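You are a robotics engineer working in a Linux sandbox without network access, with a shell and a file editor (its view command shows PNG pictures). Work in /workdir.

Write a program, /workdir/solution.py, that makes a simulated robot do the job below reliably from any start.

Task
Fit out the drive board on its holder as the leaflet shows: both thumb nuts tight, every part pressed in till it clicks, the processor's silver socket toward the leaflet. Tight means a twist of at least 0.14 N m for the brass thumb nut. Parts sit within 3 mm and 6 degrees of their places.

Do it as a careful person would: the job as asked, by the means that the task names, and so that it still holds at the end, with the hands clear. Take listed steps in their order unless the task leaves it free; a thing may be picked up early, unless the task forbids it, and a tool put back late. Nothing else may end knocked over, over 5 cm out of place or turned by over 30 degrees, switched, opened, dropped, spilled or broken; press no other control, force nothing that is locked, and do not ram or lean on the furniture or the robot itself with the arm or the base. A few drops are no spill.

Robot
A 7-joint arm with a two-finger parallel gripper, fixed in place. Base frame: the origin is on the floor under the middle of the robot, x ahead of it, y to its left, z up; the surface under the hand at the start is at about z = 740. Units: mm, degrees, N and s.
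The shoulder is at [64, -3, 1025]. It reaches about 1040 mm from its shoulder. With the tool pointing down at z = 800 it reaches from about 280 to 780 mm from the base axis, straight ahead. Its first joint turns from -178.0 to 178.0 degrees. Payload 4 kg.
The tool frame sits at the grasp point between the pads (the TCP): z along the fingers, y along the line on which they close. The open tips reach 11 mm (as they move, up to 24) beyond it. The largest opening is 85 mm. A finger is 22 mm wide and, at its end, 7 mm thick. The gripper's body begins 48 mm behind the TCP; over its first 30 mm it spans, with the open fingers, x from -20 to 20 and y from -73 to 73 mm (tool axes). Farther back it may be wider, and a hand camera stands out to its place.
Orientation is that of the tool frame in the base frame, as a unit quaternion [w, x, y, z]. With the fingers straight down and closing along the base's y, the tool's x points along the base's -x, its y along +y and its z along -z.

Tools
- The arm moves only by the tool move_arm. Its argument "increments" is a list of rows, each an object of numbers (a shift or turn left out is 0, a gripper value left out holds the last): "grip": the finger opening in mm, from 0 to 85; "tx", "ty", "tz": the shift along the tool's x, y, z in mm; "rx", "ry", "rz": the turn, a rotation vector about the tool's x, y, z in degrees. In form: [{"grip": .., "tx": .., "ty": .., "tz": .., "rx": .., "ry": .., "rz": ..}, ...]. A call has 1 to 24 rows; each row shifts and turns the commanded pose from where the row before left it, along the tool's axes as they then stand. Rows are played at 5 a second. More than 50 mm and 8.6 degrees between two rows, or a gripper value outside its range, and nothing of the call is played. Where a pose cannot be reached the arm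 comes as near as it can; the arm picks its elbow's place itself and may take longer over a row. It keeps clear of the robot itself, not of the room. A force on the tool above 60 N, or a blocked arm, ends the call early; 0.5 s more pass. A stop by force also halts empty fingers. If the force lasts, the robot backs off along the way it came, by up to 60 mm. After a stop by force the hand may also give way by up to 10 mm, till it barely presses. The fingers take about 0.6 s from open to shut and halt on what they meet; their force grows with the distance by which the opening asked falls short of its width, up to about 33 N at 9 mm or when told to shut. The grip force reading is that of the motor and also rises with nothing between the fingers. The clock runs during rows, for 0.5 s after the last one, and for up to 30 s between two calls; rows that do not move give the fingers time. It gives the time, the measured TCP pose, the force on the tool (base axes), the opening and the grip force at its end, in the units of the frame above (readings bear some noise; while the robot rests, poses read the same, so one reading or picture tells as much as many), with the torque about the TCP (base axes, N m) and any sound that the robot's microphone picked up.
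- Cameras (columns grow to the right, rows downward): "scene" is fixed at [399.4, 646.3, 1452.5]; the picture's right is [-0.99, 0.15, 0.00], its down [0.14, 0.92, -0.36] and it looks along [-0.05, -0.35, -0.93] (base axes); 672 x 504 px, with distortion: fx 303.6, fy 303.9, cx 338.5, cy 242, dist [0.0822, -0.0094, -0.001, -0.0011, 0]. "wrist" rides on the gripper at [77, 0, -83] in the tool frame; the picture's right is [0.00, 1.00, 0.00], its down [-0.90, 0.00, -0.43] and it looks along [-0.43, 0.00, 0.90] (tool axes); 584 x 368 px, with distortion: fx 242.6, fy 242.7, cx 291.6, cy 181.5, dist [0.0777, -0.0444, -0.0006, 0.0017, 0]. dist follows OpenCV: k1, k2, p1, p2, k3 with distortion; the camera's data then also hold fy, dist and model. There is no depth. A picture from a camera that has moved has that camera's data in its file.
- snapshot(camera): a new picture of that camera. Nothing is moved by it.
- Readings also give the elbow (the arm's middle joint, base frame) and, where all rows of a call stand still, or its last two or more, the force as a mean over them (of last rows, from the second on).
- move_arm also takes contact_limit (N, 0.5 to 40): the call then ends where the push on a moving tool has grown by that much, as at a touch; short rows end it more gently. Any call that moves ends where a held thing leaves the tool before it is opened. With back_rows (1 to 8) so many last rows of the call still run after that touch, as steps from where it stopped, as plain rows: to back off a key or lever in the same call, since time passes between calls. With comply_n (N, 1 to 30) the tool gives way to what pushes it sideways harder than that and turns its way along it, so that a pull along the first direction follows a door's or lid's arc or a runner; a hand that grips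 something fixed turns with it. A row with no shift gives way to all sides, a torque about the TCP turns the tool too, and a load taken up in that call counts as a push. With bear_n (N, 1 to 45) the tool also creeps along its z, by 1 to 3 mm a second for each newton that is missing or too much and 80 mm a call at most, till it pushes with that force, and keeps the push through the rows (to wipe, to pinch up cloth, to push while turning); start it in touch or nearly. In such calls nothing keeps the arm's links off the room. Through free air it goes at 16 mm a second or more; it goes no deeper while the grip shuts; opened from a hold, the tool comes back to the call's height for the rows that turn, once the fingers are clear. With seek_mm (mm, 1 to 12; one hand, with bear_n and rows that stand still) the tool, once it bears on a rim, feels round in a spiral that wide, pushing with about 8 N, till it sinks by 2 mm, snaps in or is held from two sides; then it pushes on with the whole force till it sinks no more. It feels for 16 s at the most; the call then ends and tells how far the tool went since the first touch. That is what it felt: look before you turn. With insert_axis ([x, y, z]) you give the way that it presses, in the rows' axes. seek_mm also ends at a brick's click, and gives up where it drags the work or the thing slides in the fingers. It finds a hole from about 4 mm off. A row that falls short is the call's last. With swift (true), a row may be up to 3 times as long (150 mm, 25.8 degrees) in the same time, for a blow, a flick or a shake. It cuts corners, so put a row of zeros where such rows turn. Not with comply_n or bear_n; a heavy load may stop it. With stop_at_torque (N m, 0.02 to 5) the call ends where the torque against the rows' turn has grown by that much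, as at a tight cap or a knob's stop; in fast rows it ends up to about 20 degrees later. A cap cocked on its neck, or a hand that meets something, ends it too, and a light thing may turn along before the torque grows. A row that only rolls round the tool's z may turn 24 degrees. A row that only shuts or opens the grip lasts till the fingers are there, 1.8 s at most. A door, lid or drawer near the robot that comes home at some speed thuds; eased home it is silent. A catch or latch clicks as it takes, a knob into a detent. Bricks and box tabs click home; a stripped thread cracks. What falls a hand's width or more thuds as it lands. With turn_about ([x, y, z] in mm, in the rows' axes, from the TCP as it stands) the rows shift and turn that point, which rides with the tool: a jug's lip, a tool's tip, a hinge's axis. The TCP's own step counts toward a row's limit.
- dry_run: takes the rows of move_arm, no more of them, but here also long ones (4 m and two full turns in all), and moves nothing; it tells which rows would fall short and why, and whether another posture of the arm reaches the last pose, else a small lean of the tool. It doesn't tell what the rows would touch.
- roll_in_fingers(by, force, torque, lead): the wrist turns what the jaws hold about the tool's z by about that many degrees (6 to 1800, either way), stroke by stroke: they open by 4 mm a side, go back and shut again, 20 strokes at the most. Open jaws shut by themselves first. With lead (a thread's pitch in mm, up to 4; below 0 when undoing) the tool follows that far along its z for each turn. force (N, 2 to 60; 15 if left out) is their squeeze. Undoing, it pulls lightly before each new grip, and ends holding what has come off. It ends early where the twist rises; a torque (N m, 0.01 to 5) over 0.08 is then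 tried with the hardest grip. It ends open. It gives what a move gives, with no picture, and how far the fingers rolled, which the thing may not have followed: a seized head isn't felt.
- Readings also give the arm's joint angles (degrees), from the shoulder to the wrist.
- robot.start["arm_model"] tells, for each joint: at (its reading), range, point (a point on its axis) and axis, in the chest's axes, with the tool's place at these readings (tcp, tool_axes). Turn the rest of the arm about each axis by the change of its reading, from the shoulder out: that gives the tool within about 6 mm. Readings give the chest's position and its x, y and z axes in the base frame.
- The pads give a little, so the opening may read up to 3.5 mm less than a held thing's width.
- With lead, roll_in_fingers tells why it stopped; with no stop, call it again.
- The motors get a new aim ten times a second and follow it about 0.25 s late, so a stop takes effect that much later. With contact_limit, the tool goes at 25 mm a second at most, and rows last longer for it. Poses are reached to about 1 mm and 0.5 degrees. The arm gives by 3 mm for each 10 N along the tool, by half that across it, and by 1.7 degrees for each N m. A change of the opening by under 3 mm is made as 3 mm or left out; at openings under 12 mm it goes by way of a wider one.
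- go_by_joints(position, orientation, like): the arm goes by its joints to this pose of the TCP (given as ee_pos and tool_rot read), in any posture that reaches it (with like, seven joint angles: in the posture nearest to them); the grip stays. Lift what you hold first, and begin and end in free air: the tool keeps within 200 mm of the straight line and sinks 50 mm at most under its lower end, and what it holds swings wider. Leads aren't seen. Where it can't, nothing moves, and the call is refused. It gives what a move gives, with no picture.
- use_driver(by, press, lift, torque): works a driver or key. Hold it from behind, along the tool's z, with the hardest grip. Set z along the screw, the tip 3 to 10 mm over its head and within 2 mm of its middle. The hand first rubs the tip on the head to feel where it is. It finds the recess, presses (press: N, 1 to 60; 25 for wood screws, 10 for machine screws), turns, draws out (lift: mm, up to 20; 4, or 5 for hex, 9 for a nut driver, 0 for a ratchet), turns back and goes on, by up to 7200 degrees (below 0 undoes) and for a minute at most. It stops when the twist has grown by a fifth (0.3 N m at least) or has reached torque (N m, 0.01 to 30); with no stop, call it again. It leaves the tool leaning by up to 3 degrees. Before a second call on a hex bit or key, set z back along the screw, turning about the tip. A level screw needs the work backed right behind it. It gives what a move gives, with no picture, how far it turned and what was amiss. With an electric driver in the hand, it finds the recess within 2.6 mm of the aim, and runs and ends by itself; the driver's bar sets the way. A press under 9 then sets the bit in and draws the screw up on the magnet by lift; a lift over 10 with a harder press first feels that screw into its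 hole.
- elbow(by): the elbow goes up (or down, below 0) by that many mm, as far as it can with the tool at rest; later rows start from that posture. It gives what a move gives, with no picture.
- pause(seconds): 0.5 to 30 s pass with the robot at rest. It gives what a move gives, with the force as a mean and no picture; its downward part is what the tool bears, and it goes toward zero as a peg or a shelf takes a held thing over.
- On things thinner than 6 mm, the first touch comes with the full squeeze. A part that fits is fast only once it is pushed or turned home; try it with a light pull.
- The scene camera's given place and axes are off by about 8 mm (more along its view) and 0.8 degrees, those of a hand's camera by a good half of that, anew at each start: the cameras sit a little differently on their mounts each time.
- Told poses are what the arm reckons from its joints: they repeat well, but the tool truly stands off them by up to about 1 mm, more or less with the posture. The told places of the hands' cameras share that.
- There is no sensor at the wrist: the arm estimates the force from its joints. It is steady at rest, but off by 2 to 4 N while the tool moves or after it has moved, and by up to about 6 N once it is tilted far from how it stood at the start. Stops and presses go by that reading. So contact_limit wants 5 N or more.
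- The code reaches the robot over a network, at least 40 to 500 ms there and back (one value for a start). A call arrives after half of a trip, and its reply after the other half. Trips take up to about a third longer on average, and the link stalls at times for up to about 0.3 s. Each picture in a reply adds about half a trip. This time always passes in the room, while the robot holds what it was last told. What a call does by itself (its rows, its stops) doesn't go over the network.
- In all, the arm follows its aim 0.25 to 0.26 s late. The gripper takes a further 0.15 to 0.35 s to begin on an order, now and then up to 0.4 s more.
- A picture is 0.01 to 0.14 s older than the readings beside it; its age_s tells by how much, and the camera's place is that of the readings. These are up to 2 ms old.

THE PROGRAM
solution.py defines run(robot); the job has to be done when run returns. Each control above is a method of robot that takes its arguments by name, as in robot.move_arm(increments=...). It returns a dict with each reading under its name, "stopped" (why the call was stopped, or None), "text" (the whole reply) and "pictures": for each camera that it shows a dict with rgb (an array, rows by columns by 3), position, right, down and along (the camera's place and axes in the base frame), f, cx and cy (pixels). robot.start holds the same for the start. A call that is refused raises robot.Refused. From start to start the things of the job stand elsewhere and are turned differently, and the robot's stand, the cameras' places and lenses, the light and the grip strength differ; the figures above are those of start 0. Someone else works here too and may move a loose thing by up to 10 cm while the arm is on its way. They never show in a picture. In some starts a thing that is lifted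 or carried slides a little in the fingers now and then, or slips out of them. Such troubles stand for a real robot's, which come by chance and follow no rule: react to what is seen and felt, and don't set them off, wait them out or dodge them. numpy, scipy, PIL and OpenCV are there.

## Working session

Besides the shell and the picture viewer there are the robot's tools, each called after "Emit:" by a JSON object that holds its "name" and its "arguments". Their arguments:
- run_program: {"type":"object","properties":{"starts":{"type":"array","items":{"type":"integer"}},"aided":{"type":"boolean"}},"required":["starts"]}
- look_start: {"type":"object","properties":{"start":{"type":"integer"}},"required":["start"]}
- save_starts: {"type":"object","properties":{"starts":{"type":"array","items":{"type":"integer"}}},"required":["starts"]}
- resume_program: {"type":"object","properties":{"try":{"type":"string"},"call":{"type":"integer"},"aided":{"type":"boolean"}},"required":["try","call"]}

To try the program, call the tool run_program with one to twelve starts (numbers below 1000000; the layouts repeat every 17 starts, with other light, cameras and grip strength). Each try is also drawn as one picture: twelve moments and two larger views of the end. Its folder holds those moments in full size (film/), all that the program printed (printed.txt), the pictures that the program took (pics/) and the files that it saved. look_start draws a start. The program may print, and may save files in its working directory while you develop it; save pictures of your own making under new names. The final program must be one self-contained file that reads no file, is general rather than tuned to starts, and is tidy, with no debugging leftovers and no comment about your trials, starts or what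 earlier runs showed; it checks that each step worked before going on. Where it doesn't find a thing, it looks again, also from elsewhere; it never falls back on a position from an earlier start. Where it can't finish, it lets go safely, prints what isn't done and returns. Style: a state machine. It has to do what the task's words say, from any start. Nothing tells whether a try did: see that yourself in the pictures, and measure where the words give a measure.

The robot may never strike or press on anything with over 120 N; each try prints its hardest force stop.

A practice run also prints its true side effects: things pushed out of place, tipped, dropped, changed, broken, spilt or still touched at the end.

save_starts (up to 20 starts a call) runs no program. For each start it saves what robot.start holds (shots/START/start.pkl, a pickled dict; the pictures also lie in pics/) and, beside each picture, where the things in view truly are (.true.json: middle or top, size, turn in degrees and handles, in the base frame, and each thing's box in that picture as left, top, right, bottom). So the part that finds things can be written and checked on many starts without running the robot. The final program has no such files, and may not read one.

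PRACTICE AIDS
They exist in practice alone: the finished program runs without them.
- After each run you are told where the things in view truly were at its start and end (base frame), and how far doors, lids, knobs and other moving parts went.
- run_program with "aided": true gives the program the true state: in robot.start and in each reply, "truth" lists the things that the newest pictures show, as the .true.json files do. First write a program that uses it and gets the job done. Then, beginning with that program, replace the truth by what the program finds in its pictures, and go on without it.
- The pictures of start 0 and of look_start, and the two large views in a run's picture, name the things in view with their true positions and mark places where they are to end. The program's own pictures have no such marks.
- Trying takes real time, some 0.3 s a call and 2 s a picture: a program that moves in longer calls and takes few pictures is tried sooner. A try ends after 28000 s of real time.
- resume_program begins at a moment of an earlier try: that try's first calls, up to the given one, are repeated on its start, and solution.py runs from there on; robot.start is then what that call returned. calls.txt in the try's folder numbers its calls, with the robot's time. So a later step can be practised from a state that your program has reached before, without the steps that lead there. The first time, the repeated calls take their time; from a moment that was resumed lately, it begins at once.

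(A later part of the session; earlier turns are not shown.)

View /tmp/a.png

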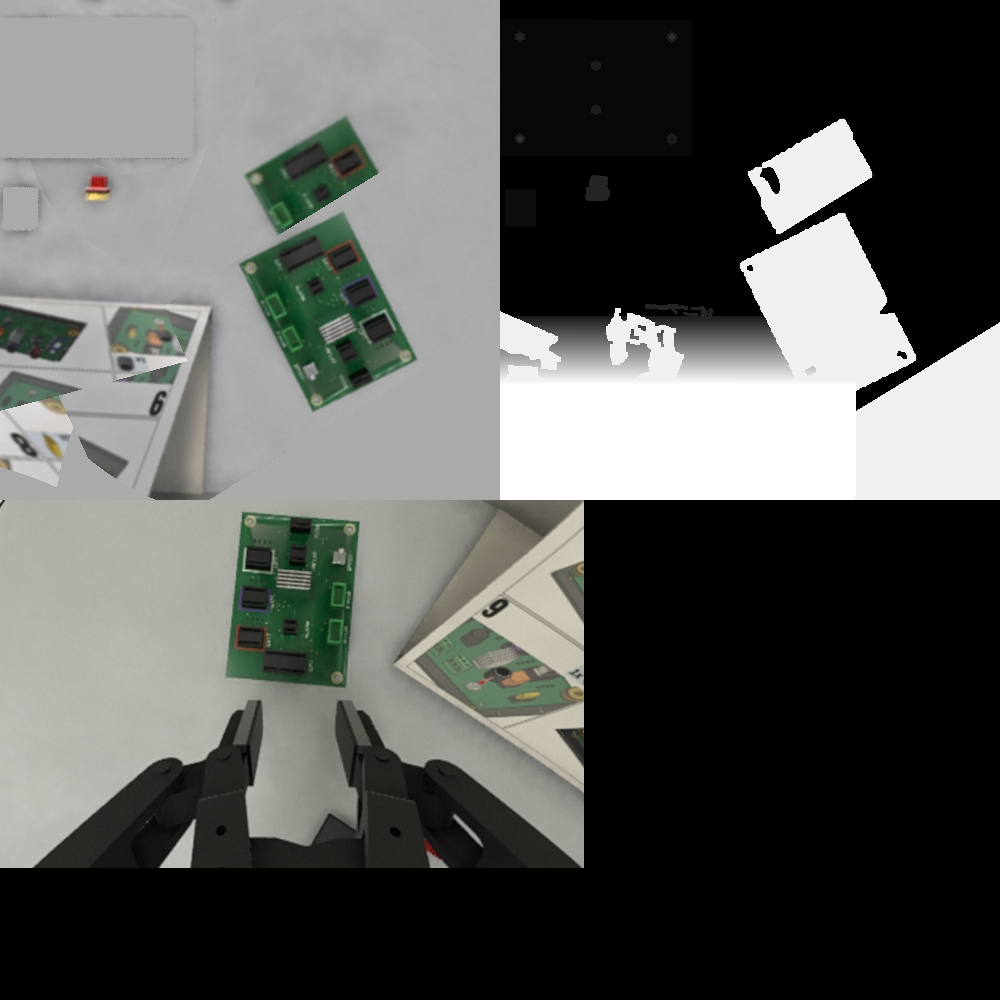

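```bash
cd /workdir/dev; ls; wc -l src/*.py; cat build.sh; cat src/60_ground.py
```

```text
a.png
b.png
boardposes.pkl
build.sh
cal0.pkl
cal_0.pkl
cal_1.pkl
cal_10.pkl
cal_11.pkl
cal_12.pkl
cal_13.pkl
cal_14.pkl
cal_15.pkl
cal_16.pkl
cal_2.pkl
cal_3.pkl
cal_4.pkl
cal_5.pkl
cal_6.pkl
cal_7.pkl
cal_8.pkl
cal_9.pkl
crops.py
e1.py
e2.py
e3.py
e4.py
e5.py
e6.py
ed.py
explib.py
fl.py
g1.py
geo.py
h1.py
lg.sh
lg2.sh
lib.py
m0.png
m1.png
m2.png
mk_rec.log
mk_rec.py
mont.py
o1.txt
o2.txt
o_buz.py
o_drop.py
o_drop2.py
o_exp.py
o_fastnut.py
o_goon.py
o_knob.py
o_nonuts.py
o_pick.py
o_short.py
o_x.py
p1.py
p2.py
p3.py
p4.py
pins.pkl
q1.py
q10.py
q11.py
q2.py
q3.py
q4.py
q5.py
q6.py
q7.py
q8.pkl
q8.py
q9.py
r0.pkl
r1.pkl
r9.pkl
rec.pkl
rec2.pkl
s0.log
s0.pkl
s1.log
s1.pkl
solution_039.py
src
src_old
src_old2
src_old3
src_old4
src_old5
src_old6
src_old7
st.py
sum3.py
t1.py
t10.py
t11.py
t2.py
t20.py
t21.py
t22.py
t23.py
t3.py
t30.py
t31.py
t32.py
t33.py
t34.py
t35.py
t36.py
t37.py
t38.py
t39.py
t4.py
t40.py
t41.py
t42.py
t43.py
t44.py
t5.py
t6.py
t7.py
t8.py
t9.py
targets.pkl
v1.py
v10.py
v2.py
v3.py
v4.py
v5.py
v6.py
v7.py
v8.py
v9.py
w1.py
w2.py
w3.py
w4.py
w5.py
w6.py
x0.py
x1.py
x2.py
x3.py
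x4.py
x5.py
y1.py
y2.py
y3.py
   100 src/10_geometry.py
   163 src/20_render.py
   186 src/30_fit.py
   220 src/40_arm.py
    41 src/50_parts.py
    44 src/52_board.py
    94 src/53_kinds.py
    89 src/55_view.py
   167 src/60_ground.py
   124 src/65_locate.py
   138 src/66_recognise.py
    73 src/67_strays.py
   257 src/70_room.py
   625 src/80_job.py
  2321 total
#!/bin/bash
cd /workdir/dev; cat src/*.py "$@" > ../solution.py; python3 -m py_compile ../solution.py
# ---------------------------------------------------------------------------
# The table, on a millimetre grid
# ---------------------------------------------------------------------------

TABLE, PART_HEIGHT, BULK_HEIGHT = 740.0, 23, 150
# The leaflet's stand slopes up from this far behind the holder's middle, and the next workplace begins this far to its right.
LEAFLET_DISTANCE, NEIGHBOUR_DISTANCE = 228, 305


class Ground:
    """A mosaic of the table, where it is not bare, and how high things stand on it."""

    CORNER, SIZE, LEVEL = np.array([100.0, -500.0]), (1000, 1400), TABLE + 7

    def __init__(self):
        self.colours = np.ones(self.SIZE + (3,), np.float32)
        self.clutter = np.ones(self.SIZE, bool)
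        self.sharpness = np.zeros(self.SIZE, np.float32)
        self.former_light = np.zeros(self.SIZE, np.float32)

    def cells(self, points):
        return np.clip(np.round(points[..., :2] - self.CORNER), 0, np.subtract(self.SIZE, 1)).astype(int)

    def spot(self, row, column):
        return np.array([*(self.CORNER + (row, column)), TABLE])

    def footprint(self, shape, pose):
        """The cells under each solid of a body, as outlines for OpenCV, with the solid's top."""
        for corners in np.split(carry(pose, shape.corners), shape.first[1:]):
            yield cv2.convexHull(self.cells(corners)[:, ::-1].astype(np.int32)), corners[len(corners) // 2:, 2].mean()

    def wipe(self, shape, pose, margin):
        """Takes a known body out of the clutter."""
        mask = np.zeros(self.SIZE, np.uint8)
        for outline, _ in self.footprint(shape, pose):
            cv2.fillConvexPoly(mask, outline, 1)
        self.clutter &= ~grown(mask > 0, margin)

    def add(self, view, bodies=()):
        """Enters a picture, apart from what the known bodies cover in it."""
        usable = ~grown(view.silhouette(bodies), 2)
        usable[FREE_ROWS:] = False
        rows, columns = [np.arange(2, size, 5) + corner for size, corner in zip(self.SIZE, self.CORNER)]
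        grid = np.dstack(np.broadcast_arrays(rows[:, None], columns, self.LEVEL))
        distance = np.linalg.norm(grid - view.camera[:3, 3], axis=2)
        coarse = np.dstack([view.pixels(grid), (view.camera[2, 3] - self.LEVEL) / distance, distance])
        fine = cv2.resize(coarse.astype(np.float32), self.SIZE[::-1], interpolation=cv2.INTER_LINEAR)
        pixels, steepness, sharpness = np.ascontiguousarray(fine[..., :2]), fine[..., 2], fine[..., 2] ** 3 / fine[..., 3]
        seen, busy = [cv2.remap(mask.astype(np.float32), pixels, None, cv2.INTER_LINEAR) > share
                      for mask, share in ((usable, 0.9), (view.busy, 0.5))]
        seen &= steepness > 0.62
        overhead = steepness > 0.87
        self.clutter[seen] = (busy & (self.clutter | overhead))[seen]
        better = seen & (overhead | (sharpness > self.sharpness))
        self.colours[better] = cv2.remap(view.ratio, pixels, None, cv2.INTER_LINEAR)[better]
        self.sharpness[better] = sharpness[better]

    def remember(self):
        """Notes how light the bare table is, so that what falls on it later stands out."""
        self.former_light = np.minimum(self.colours.mean(2), 1) * ~grown(self.clutter, 8)

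    def bulky(self):
        """The clutter that is too large to be loose parts."""
        solid = cv2.morphologyEx(self.clutter.astype(np.uint8), cv2.MORPH_CLOSE, np.ones((3, 3)))
        solid = cv2.morphologyEx(solid, cv2.MORPH_OPEN, np.ones((5, 5)))
        _, labels, stats, _ = cv2.connectedComponentsWithStats(solid)
        return (stats[:, 4] > 1700)[labels] & (solid > 0)

    def candidates(self, colour, holder, centre, reach):
        """Spots before the leaflet where something small lies; those that are new or of that colour, and near the centre, first."""
        new = np.clip((self.former_light - self.colours.mean(2) - 0.03) / 0.1, 0, 1)
        weight = new + (0.1 + likeness(self.colours, colour)) * (self.clutter & (self.sharpness > 0))
        score = cv2.GaussianBlur(weight, (0, 0), 6) - 1.5 * cv2.blur(weight, (61, 61))
        along, behind = self.coordinates(holder)
        zone = (np.hypot(along, behind) < 520) & ((behind < LEAFLET_DISTANCE) | (along < -260))
        from_robot = np.hypot(*self.coordinates(np.eye(4)))
        peaks = np.argwhere((score > 0.02) & (score >= cv2.dilate(score, np.ones((29, 29)))) & zone & (from_robot > 240))
        foreign = grown(self.bulky(), 12) | (along > NEIGHBOUR_DISTANCE) | (from_robot < 280)

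        def promise(cell):
            return score[cell] * (0.1 if foreign[cell] else 1) / (1 + (apart(self.spot(*cell), centre) / reach) ** 6)

        return [self.spot(*cell) for cell in sorted(map(tuple, peaks), key=promise, reverse=True)]

    def middle(self, spot, colour, radius):
        """The middle of the thing that lies at or near a spot, or None where the table is bare. A white one may show in pieces."""
        low, gap = np.maximum(self.cells(spot) - 40, 0), 13 if colour == "white" else 3
        near = np.s_[low[0]:low[0] + 81, low[1]:low[1] + 81]
        clutter = cv2.morphologyEx(self.clutter[near].astype(np.uint8), cv2.MORPH_CLOSE, np.ones((gap, gap)))
        _, labels, stats, _ = cv2.connectedComponentsWithStats(cv2.morphologyEx(clutter, cv2.MORPH_OPEN, np.ones((3, 3))))
        cells, centre = np.argwhere((labels > 0) & (stats[:, 4] > 50)[labels]), self.cells(spot) - low
        distances = np.linalg.norm(cells - centre, axis=1)
        if not (distances < 20).any():
            return None
        centre = cells[distances.argmin()]
        cells = np.argwhere(labels == labels[tuple(centre)])
        weights = 1 + 0.5 * likeness(self.colours[near], colour)[tuple(cells.T)]
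        for _ in range(10):
            centre = np.average(cells, 0, weights * (np.linalg.norm(cells - centre, axis=1) < radius) + 1e-9)
        return self.spot(*(low + centre))

    def hints(self, spot, colour):
        """Whether some of a material's colour shows at a spot."""
        row, column = np.maximum(self.cells(spot) - 10, 0)
        return likeness(self.colours[row:row + 21, column:column + 21], colour).mean() > 0.04

    def heights(self, bodies, holder, slack=0):
        """How high things may stand over each cell. With slack, unknown things are taken to be that much slimmer."""
        solid = cv2.morphologyEx(self.clutter.astype(np.uint8), cv2.MORPH_OPEN, np.ones((3, 3)))
        heights = TABLE + np.where(self.bulky(), BULK_HEIGHT, PART_HEIGHT * solid).astype(np.float32)
        heights = cv2.erode(heights, np.ones((2 * slack + 1,) * 2))
        tops = [entry for shape, pose in bodies for entry in self.footprint(shape, pose)]
        known = np.zeros_like(heights)
        for outline, top in sorted(tops, key=lambda entry: entry[1]):
            cv2.fillConvexPoly(known, outline, top)
        if holder is not None:
            along, behind = self.coordinates(holder)
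            slope = np.clip(2.1 * (behind - LEAFLET_DISTANCE) + 15, 0, 290)
            known = np.maximum(known, TABLE + slope * ((behind > LEAFLET_DISTANCE) & (along > -260)))
            known = np.maximum(known, TABLE + BULK_HEIGHT * (grown(solid > 0, 10 - slack) & (along > NEIGHBOUR_DISTANCE)))
        return np.maximum(heights, known).astype(np.float32)

    def coordinates(self, frame):
        """Each cell's x and y in a level frame."""
        rows, columns = np.ogrid[:self.SIZE[0], :self.SIZE[1]]
        x, y = np.float32(rows + self.CORNER[0] - frame[0, 3]), np.float32(columns + self.CORNER[1] - frame[1, 3])
        return [x * np.float32(frame[0, axis]) + y * np.float32(frame[1, axis]) for axis in (0, 1)]

    def plates(self, mask, size):
        """Poses of the rectangles of about that size in a mask of the grid, the best match first."""
        def rounded(mask, operation, width):
            return cv2.morphologyEx(mask, operation, cv2.getStructuringElement(cv2.MORPH_ELLIPSE, (width, width)))
        mask = rounded(rounded(mask[::2, ::2].astype(np.uint8), cv2.MORPH_CLOSE, 3), cv2.MORPH_OPEN, 3)
        solid = np.zeros_like(mask)
        cv2.drawContours(solid, cv2.findContours(mask, cv2.RETR_EXTERNAL, cv2.CHAIN_APPROX_SIMPLE)[0], -1, 1, -1)
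        found = []
        for contour in cv2.findContours(rounded(solid, cv2.MORPH_OPEN, 29), cv2.RETR_EXTERNAL, cv2.CHAIN_APPROX_NONE)[0]:
            corners = 2 * cv2.boxPoints(cv2.minAreaRect(contour))[:, ::-1]
            long, short = sorted([corners[1] - corners[0], corners[2] - corners[1]], key=norm, reverse=True)
            mismatch = np.abs(np.array([norm(long), norm(short)]) / size - 1).max()
            if mismatch < 0.2:
                found.append((mismatch, shift(self.spot(*corners.mean(0))) @ turn(Z, bearing(long))))
        return [pose for _, pose in sorted(found, key=lambda entry: entry[0])]

    def holders(self):
        return self.plates((self.colours.mean(2) < 0.6) & (colourfulness(self.colours) < 0.15), HOLDER_SIZE)

    def boards(self):
        return self.plates(greenness(self.colours) > 0.05, BOARD_SIZE)


def likeness(image, material):
    """From 0 to 1, how well each pixel goes with a material's hue. Glare and shade change little of that."""
    light = image.mean(2)
    if material in ("black", "white"):
        return np.clip((0.75 - light) / 0.2, 0, 1) * np.clip((0.35 - colourfulness(image)) / 0.2, 0, 1)
    hue = np.float32(MATERIALS[material][0])
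    tint, wanted = image - light[..., None], hue - hue.mean()
    strength = np.linalg.norm(tint, axis=2) + 1e-6
    agreement = tint @ wanted / (strength * norm(wanted))
    return np.exp((agreement - 1) / 0.03) * np.clip(strength / (0.5 * norm(wanted)), 0, 1) ** 2


def greenness(image):
    return image[..., 1] - (image[..., 0] + image[..., 2]) / 2
```

```bash
cd /workdir/dev; cat src/70_room.py
```

```text
# ---------------------------------------------------------------------------
# Where the hand can go
# ---------------------------------------------------------------------------

TIGHT, LOOSE, WIDE = 1, 4, 14
SPREAD = 9.0


def spread_for(width):
    """The opening with which the fingers go round a part."""
    return width + SPREAD


def backed(tool, distance):
    """The tool drawn back upward in the plane of its pads."""
    return shift(distance * unit(Z - tool[2, 1] * tool[:3, 1])) @ tool


class Room:
    """The heights of everything on the table, widened by several margins, and the tool poses in which a grasp has failed."""

    def __init__(self, kinematics, ground, heights, failures):
        self.kinematics, self.ground, self.failures = kinematics, ground, failures
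        self.maps = {margin: cv2.dilate(heights, np.ones((2 * margin + 1,) * 2)) for margin in (TIGHT, LOOSE, WIDE)}
        self.maps[WIDE] = np.maximum(self.maps[WIDE], TABLE + PART_HEIGHT)

    def gap(self, pose, points, margin):
        """The least height of these points of the hand over what stands below them."""
        points = carry(pose, points)
        return float((points[:, 2] - self.maps[margin][tuple(self.ground.cells(points).T)]).min())

    def strain(self, tool, width):
        """How awkward it is to take or leave a part with the tool in this pose; infinite where it can't be done."""
        if abs(tool[2, 1]) > 0.45 or not -64 < lean_of(tool) < 46:
            return np.inf
        leeway = min(self.kinematics.leeway(tool), self.kinematics.leeway(raised(tool, max(10, TABLE + 90 - tool[2, 3]))))
        points = hand_points(width, spread_for(width))
        if leeway < 0 or self.gap(tool, points, TIGHT) < 0:
            return np.inf
        failed = sum(norm(difference(tool, other)) < 20 for other in self.failures)
        return np.clip(-0.4 * self.gap(tool, points, LOOSE), 0, 5) + max(0, 20 - leeway) / 5 + 15 * failed

    def admits(self, tool, width):
        """Whether the open fingers can come down to this pose, and close there."""
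        way = [self.gap(backed(tool, back), hand_points(width, spread_for(width)), TIGHT) for back in (0, 6, 12, 24)]
        return min(*way, self.gap(tool, hand_points(width, width + 3), TIGHT)) >= 0

    def clears(self, pose, opening):
        return self.kinematics.leeway(pose) > 0 and self.gap(pose, hand_points(opening, opening), WIDE) > 4

    def lookout(self, spot, distance, opening, mount, like=None, swing=0, rise=0.3):
        """A pose from which the camera has a spot in the free part of its picture.

        It is turned like the given pose if that can be, and otherwise looks as nearly from above as may be."""
        outward = bearing(spot - self.kinematics.shoulder) + swing
        options = [(70 * scale + abs(slant) + abs(turned) / 20, scale, downward(np.zeros(3), outward + turned, slant - 9), rise)
                   for scale in (1, 1.15, 1.35, 1.7) for slant in (0, -11, 11, -21, -31) for turned in range(-135, 136, 45)]
        if like is not None:
            options += [(scale - rise, scale, placed(like, np.zeros(3)), rise)
                        for scale in (1, 1.1, 1.25, 1.45) for rise in (0.25, 0.15, 0.08)]
        for _, scale, facing, rise in sorted(options, key=lambda option: option[0]):
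            pose = shift(spot - carry(facing @ mount, unit([0, -rise, 1]) * distance * scale)) @ facing
            if self.clears(pose, opening):
                return pose
        raise OutOfReach("there is no room to look at a place")

    def route(self, start, end, points):
        """Poses from start to end: straight up, across by the joints over everything, and straight down."""
        sweep = self.kinematics.sweep(start, end)
        shares = np.linspace(0, 1, len(sweep))
        best = np.inf, None
        for inward in (0, 50, 110):
            path = [self.kinematics.drawn_in(placed(pose, (*pose[:2, 3], start[2, 3] + share * (end[2, 3] - start[2, 3]))),
                                             inward * np.sin(np.pi * share)) for pose, share in zip(sweep, shares)]
            checked = [a @ nudge(difference(a, b) * share) for a, b in zip(path, path[1:]) for share in np.arange(4) / 4]
            lifts = [(pose[2, 3], 10 - self.gap(pose, points, WIDE)) for pose in checked + [end]]
            level = max([height + lift for height, lift in lifts if lift > 0], default=TABLE)
            if level < best[0] - 25:
                best = level, [self.kinematics.drawn_in(raised(pose, max(0, level - pose[2, 3]))) for pose in path]
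            if level < TABLE + 130:
                break
        path = best[1]
        return path[:1] * (2 if path[0][2, 3] > start[2, 3] + 2 else 0) + path[1:] + path[-1:] + [end]

    def free_spots(self, start, end):
        """Bare places within easy reach, those most on the way from start to end first."""
        bare = cv2.distanceTransform((self.maps[TIGHT][::4, ::4] <= TABLE).astype(np.uint8), cv2.DIST_L2, 3) * 4
        spots = [(self.ground.spot(4 * row, 4 * column), bare[row, column])
                 for row, column in np.argwhere(bare[::5, ::5] > 28) * 5]
        spots = [(apart(spot, start) + apart(spot, end) / 2 - 4 * min(free, 55), spot) for spot, free in spots
                 if 400 < apart(spot, self.kinematics.shoulder) < 700]
        picked = []
        for _, spot in sorted(spots, key=lambda entry: entry[0]):
            if all(apart(spot, other) > 45 for other in picked):
                picked.append(spot)
                yield spot


# ---------------------------------------------------------------------------
# Planning a part's next move
# ---------------------------------------------------------------------------

# A part is taken in one pose and left in another: in its seat, or on the table where it is easier to take again.
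Move = namedtuple("Move", "cost grasp part goal to_seat")


def cheapest(options):
    return min(options, key=lambda option: option[0], default=(np.inf, None))


def pinches(shape, across, along, rests, cost, lifts=(0, 5)):
    """Grasps that close and point along these axes of a part, and stay over the plane z = 0 with the part in each of rests.

    The less of the part's faces lies between the pads, the more a grasp costs."""
    extent = shape.corners @ across
    touched = shape.corners[(extent > extent.max() - 0.3) | (extent < extent.min() + 0.3)]
    faces = lattice(*zip(touched.min(0), touched.max(0)), 2)
    tool = shift(faces.mean(0) + across * ((extent.min() + extent.max()) / 2 - faces.mean(0) @ across))
    tool[:3, :3] = np.c_[np.cross(across, along), across, along]
    x, _, z = carry(inverse(tool), faces).T
    floors = [min(1.8, np.ptp(shape.corners @ rest[2, :3]) / 9) for rest in rests]
    for offset, lift in itertools.product(np.arange(-9, 9.1, 1.5), lifts):
        corners = carry(tool, [(offset - PAD, 0, 0), (offset + PAD, 0, 0)])
        depth = min(10, *[(carry(rest, corners)[:, 2].min() - floor - lift) / -(rest[2, :3] @ along)
                          for rest, floor in zip(rests, floors)])
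        overlap = np.mean((abs(x - offset) < PAD) & (z < depth))
        if overlap > 0.12:
            yield Grasp(tool @ shift(offset, 0, depth - tip_reach(np.ptp(extent))), round(np.ptp(extent), 1),
                        cost + 14 * (1 - np.sqrt(overlap)) + abs(offset) / 8 + lift / 5)


def level_axes(pose):
    """The part's axes that lie about level, made quite level, with how much closing along each counts against a plan."""
    up = pose[2, :3]
    return [(side * unit(axis - up * (axis @ up)), cost) for axis, cost in ((X, 0), (Y, 0), (Z, 8)) for side in (1, -1)
            if abs(axis @ up) < 0.3]


def shifting_grasps(kind, pose):
    """(grasp, rest) pairs that carry a part as it lies. One that is hemmed in may have to be taken askew."""
    up, rest = pose[2, :3], kind.resting(pose)
    axes = level_axes(pose)
    axes += [(carry(turn(up, angle), axes[0][0]), 14 + abs(wrap(4 * angle)) / 30) for angle in range(0, 360, 15) if angle % 90]
    for (across, cost), lean in itertools.product(axes, (0, -10, 10, -20, 20, -30, 30, -40, 40)):
        for grasp in pinches(kind.shape, across, carry(turn(across, -lean), -up), [rest], cost + abs(lean) / 4):
            yield grasp, rest


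def showing_grasps(kind, pose):
    """Those of the shifting grasps that show the part's pins to the camera."""
    return [(grasp, rest) for grasp, rest in shifting_grasps(kind, pose) if shows_pins(grasp)]


def shows_pins(grasp):
    return 25 < lean_of(grasp.tool) < 45


def tipping_grasps(kind, pose):
    """(grasp, rest) pairs that tip a part about the closing axis onto a side from which it is nearer to being fitted.

    Where the table leaves the fingers no room for that, the part is let go a little over it."""
    up = pose[2, :3]
    rests = {tuple(np.round((rest @ twin)[2, :3], 2) + 0): kind.resting(rest @ twin)
             for rest in kind.rests + kind.topples for twin in kind.twins if kind.slant(rest) < kind.slant(pose) - 30}
    for rest, (across, cost) in itertools.product(rests.values(), level_axes(pose)):
        angle = np.degrees(np.arctan2(np.cross(up, rest[2, :3]) @ across, up @ rest[2, :3]))
        if abs(rest[2, :3] @ across) < 0.05 and abs(angle) < 108:
            camera_low = min(44, abs(angle) / 2)
            along = carry(turn(across, -camera_low if angle < 0 else angle - camera_low), -up)
            ways = [(grasp, raised(rest, drop)) for drop in (0, 6) for grasp in
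                    pinches(kind.shape, across, along, [kind.resting(pose), raised(rest, drop)], cost + kind.slant(rest) / 5 + 3 * drop)]
            yield from sorted(ways, key=lambda way: way[0].cost)[:1]


def stray_grasps(kind, pose):
    """Grasps of a part that lies at any slant among other things. The closing line may be more level than the part's axis."""
    up, rest = pose[2, :3], kind.resting(pose)
    axes = [(Z, 8), (-Z, 8)] + [(toward(angle), 14 * (angle % 90 > 0 and not kind.is_round)) for angle in range(0, 360, 15)]
    for axis, cost in axes:
        slope = 90 - angle_between(axis, up)
        for tilt in {0, 5 * round(np.clip(slope, -25, 25) / 5)} if abs(slope) < 45 else ():
            across = carry(turn(unit(np.cross(axis, up)), tilt - slope), axis)
            for lean in (0, -15, 15, -30, 30, -45):
                along = carry(turn(across, -lean), unit(across * (across @ up) - up))
                yield from pinches(kind.shape, across, along, [rest], cost + abs(slope - tilt) / 2 + abs(tilt) / 8 + abs(lean) / 6,
                                   (0, 3, 6, 9, 12))


class Planner:
    """Finds the move that brings a part nearest to its seat."""

    def __init__(self, room, kind, seat, board):
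        self.room, self.kind, self.seat, self.fits = room, kind, seat, []
        for grasp in kind.grasps:
            cost, goal = cheapest((room.strain(raised(seat @ twin @ grasp.tool, 3.5), grasp.width)
                                   + (seat @ twin @ grasp.tool)[:3, 0] @ (seat - board)[:3, 3] / 25, seat @ twin)
                                  for twin in kind.twins)
            if cost < np.inf:
                self.fits.append((grasp._replace(cost=grasp.cost + cost), goal))

    def taking(self, pose, grasp, any_turn=False):
        """The cost of a grasp, and the one of the part's equivalent poses that it is best taken in."""
        turns = SPINS if any_turn else self.kind.twins
        twins = [pose @ twin for twin in turns if on_end(pose) or not self.kind.is_round] or [pose]
        return cheapest((grasp.cost + self.room.strain(twin @ grasp.tool, grasp.width) + max(0, -50 - lean_of(twin @ grasp.tool)),
                         twin) for twin in twins)

    def next_move(self, pose, turn_known=True):
        move = cheapest(Move(cost, grasp, part, goal, True) for grasp, goal in self.fits if turn_known
                        for cost, part in [self.taking(pose, grasp)])
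        if move[0] == np.inf and self.kind is not BOARDS:
            ways = tipping_grasps if turn_known or self.kind.slant(pose) > 10 else showing_grasps
            picks = self.picks(pose, ways) or self.picks(pose, shifting_grasps)
            move = cheapest(move for pick in picks for move in self.by_the_table(*pick, self.following(pick[3])))
        return move if move[0] < np.inf else None

    def retrieval(self, pose):
        """The move that takes a stray part off the board and leaves it on the table."""
        grasps = (grasp for grasp in sorted(stray_grasps(self.kind, pose), key=lambda grasp: grasp.cost)
                  if self.room.strain(pose @ grasp.tool, grasp.width) < np.inf and self.room.admits(pose @ grasp.tool, grasp.width))
        picks = [(grasp.cost + self.room.strain(pose @ grasp.tool, grasp.width), grasp) for grasp in itertools.islice(grasps, 40)]
        moves = (move for cost, grasp in sorted(picks, key=lambda pick: pick[0])
                 for move in self.by_the_table(cost, grasp, pose, raised(self.kind.resting(pose), 1), None))
        return next(moves, None)

    def picks(self, pose, ways):
        """The few best of these ways to take the part."""
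        picks = {}
        for grasp, rest in sorted(ways(self.kind, pose), key=lambda way: way[0].cost):
            key = tuple(np.round(grasp.tool[:3, :3].ravel(), 2) + 0)
            if key not in picks and len(picks) < 5:
                cost, part = self.taking(pose, grasp, self.kind.is_round)
                if cost < np.inf:
                    picks[key] = cost, grasp, part, rest
        return list(picks.values())

    def following(self, rest):
        """The best grasps for the move after the one that leaves the part on that side."""
        grasps = [grasp for grasp, _ in (self.fits if self.kind.slant(rest) < 10 else tipping_grasps(self.kind, rest))]
        return sorted(grasps, key=lambda grasp: grasp.cost)[:6 if self.kind.is_round else 20]

    def by_the_table(self, cost, grasp, part, rest, following):
        """Moves that leave the part on a bare spot, in a pose that allows one of the following grasps if these are given."""
        moves, joints = [], self.room.kinematics.joints
        for spot in self.room.free_spots(part[:3, 3], self.seat[:3, 3]):
            goals = [shift(spot) @ turn(Z, yaw) @ rest for yaw in range(0, 360, 12)]
            goals = [(self.room.strain(goal @ grasp.tool, grasp.width), goal) for goal in goals]
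            total, goal = cheapest((strain + norm(joints(goal @ grasp.tool) - joints(part @ grasp.tool)) / 40
                                    + (0 if following is None else cheapest(self.taking(goal, then) for then in following)[0]), goal)
                                   for strain, goal in goals if strain < np.inf)
            if total < np.inf:
                moves.append(Move(cost + total + len(moves) / 2, grasp, part, goal, False))
            if len(moves) == 4:
                break
        return moves
```

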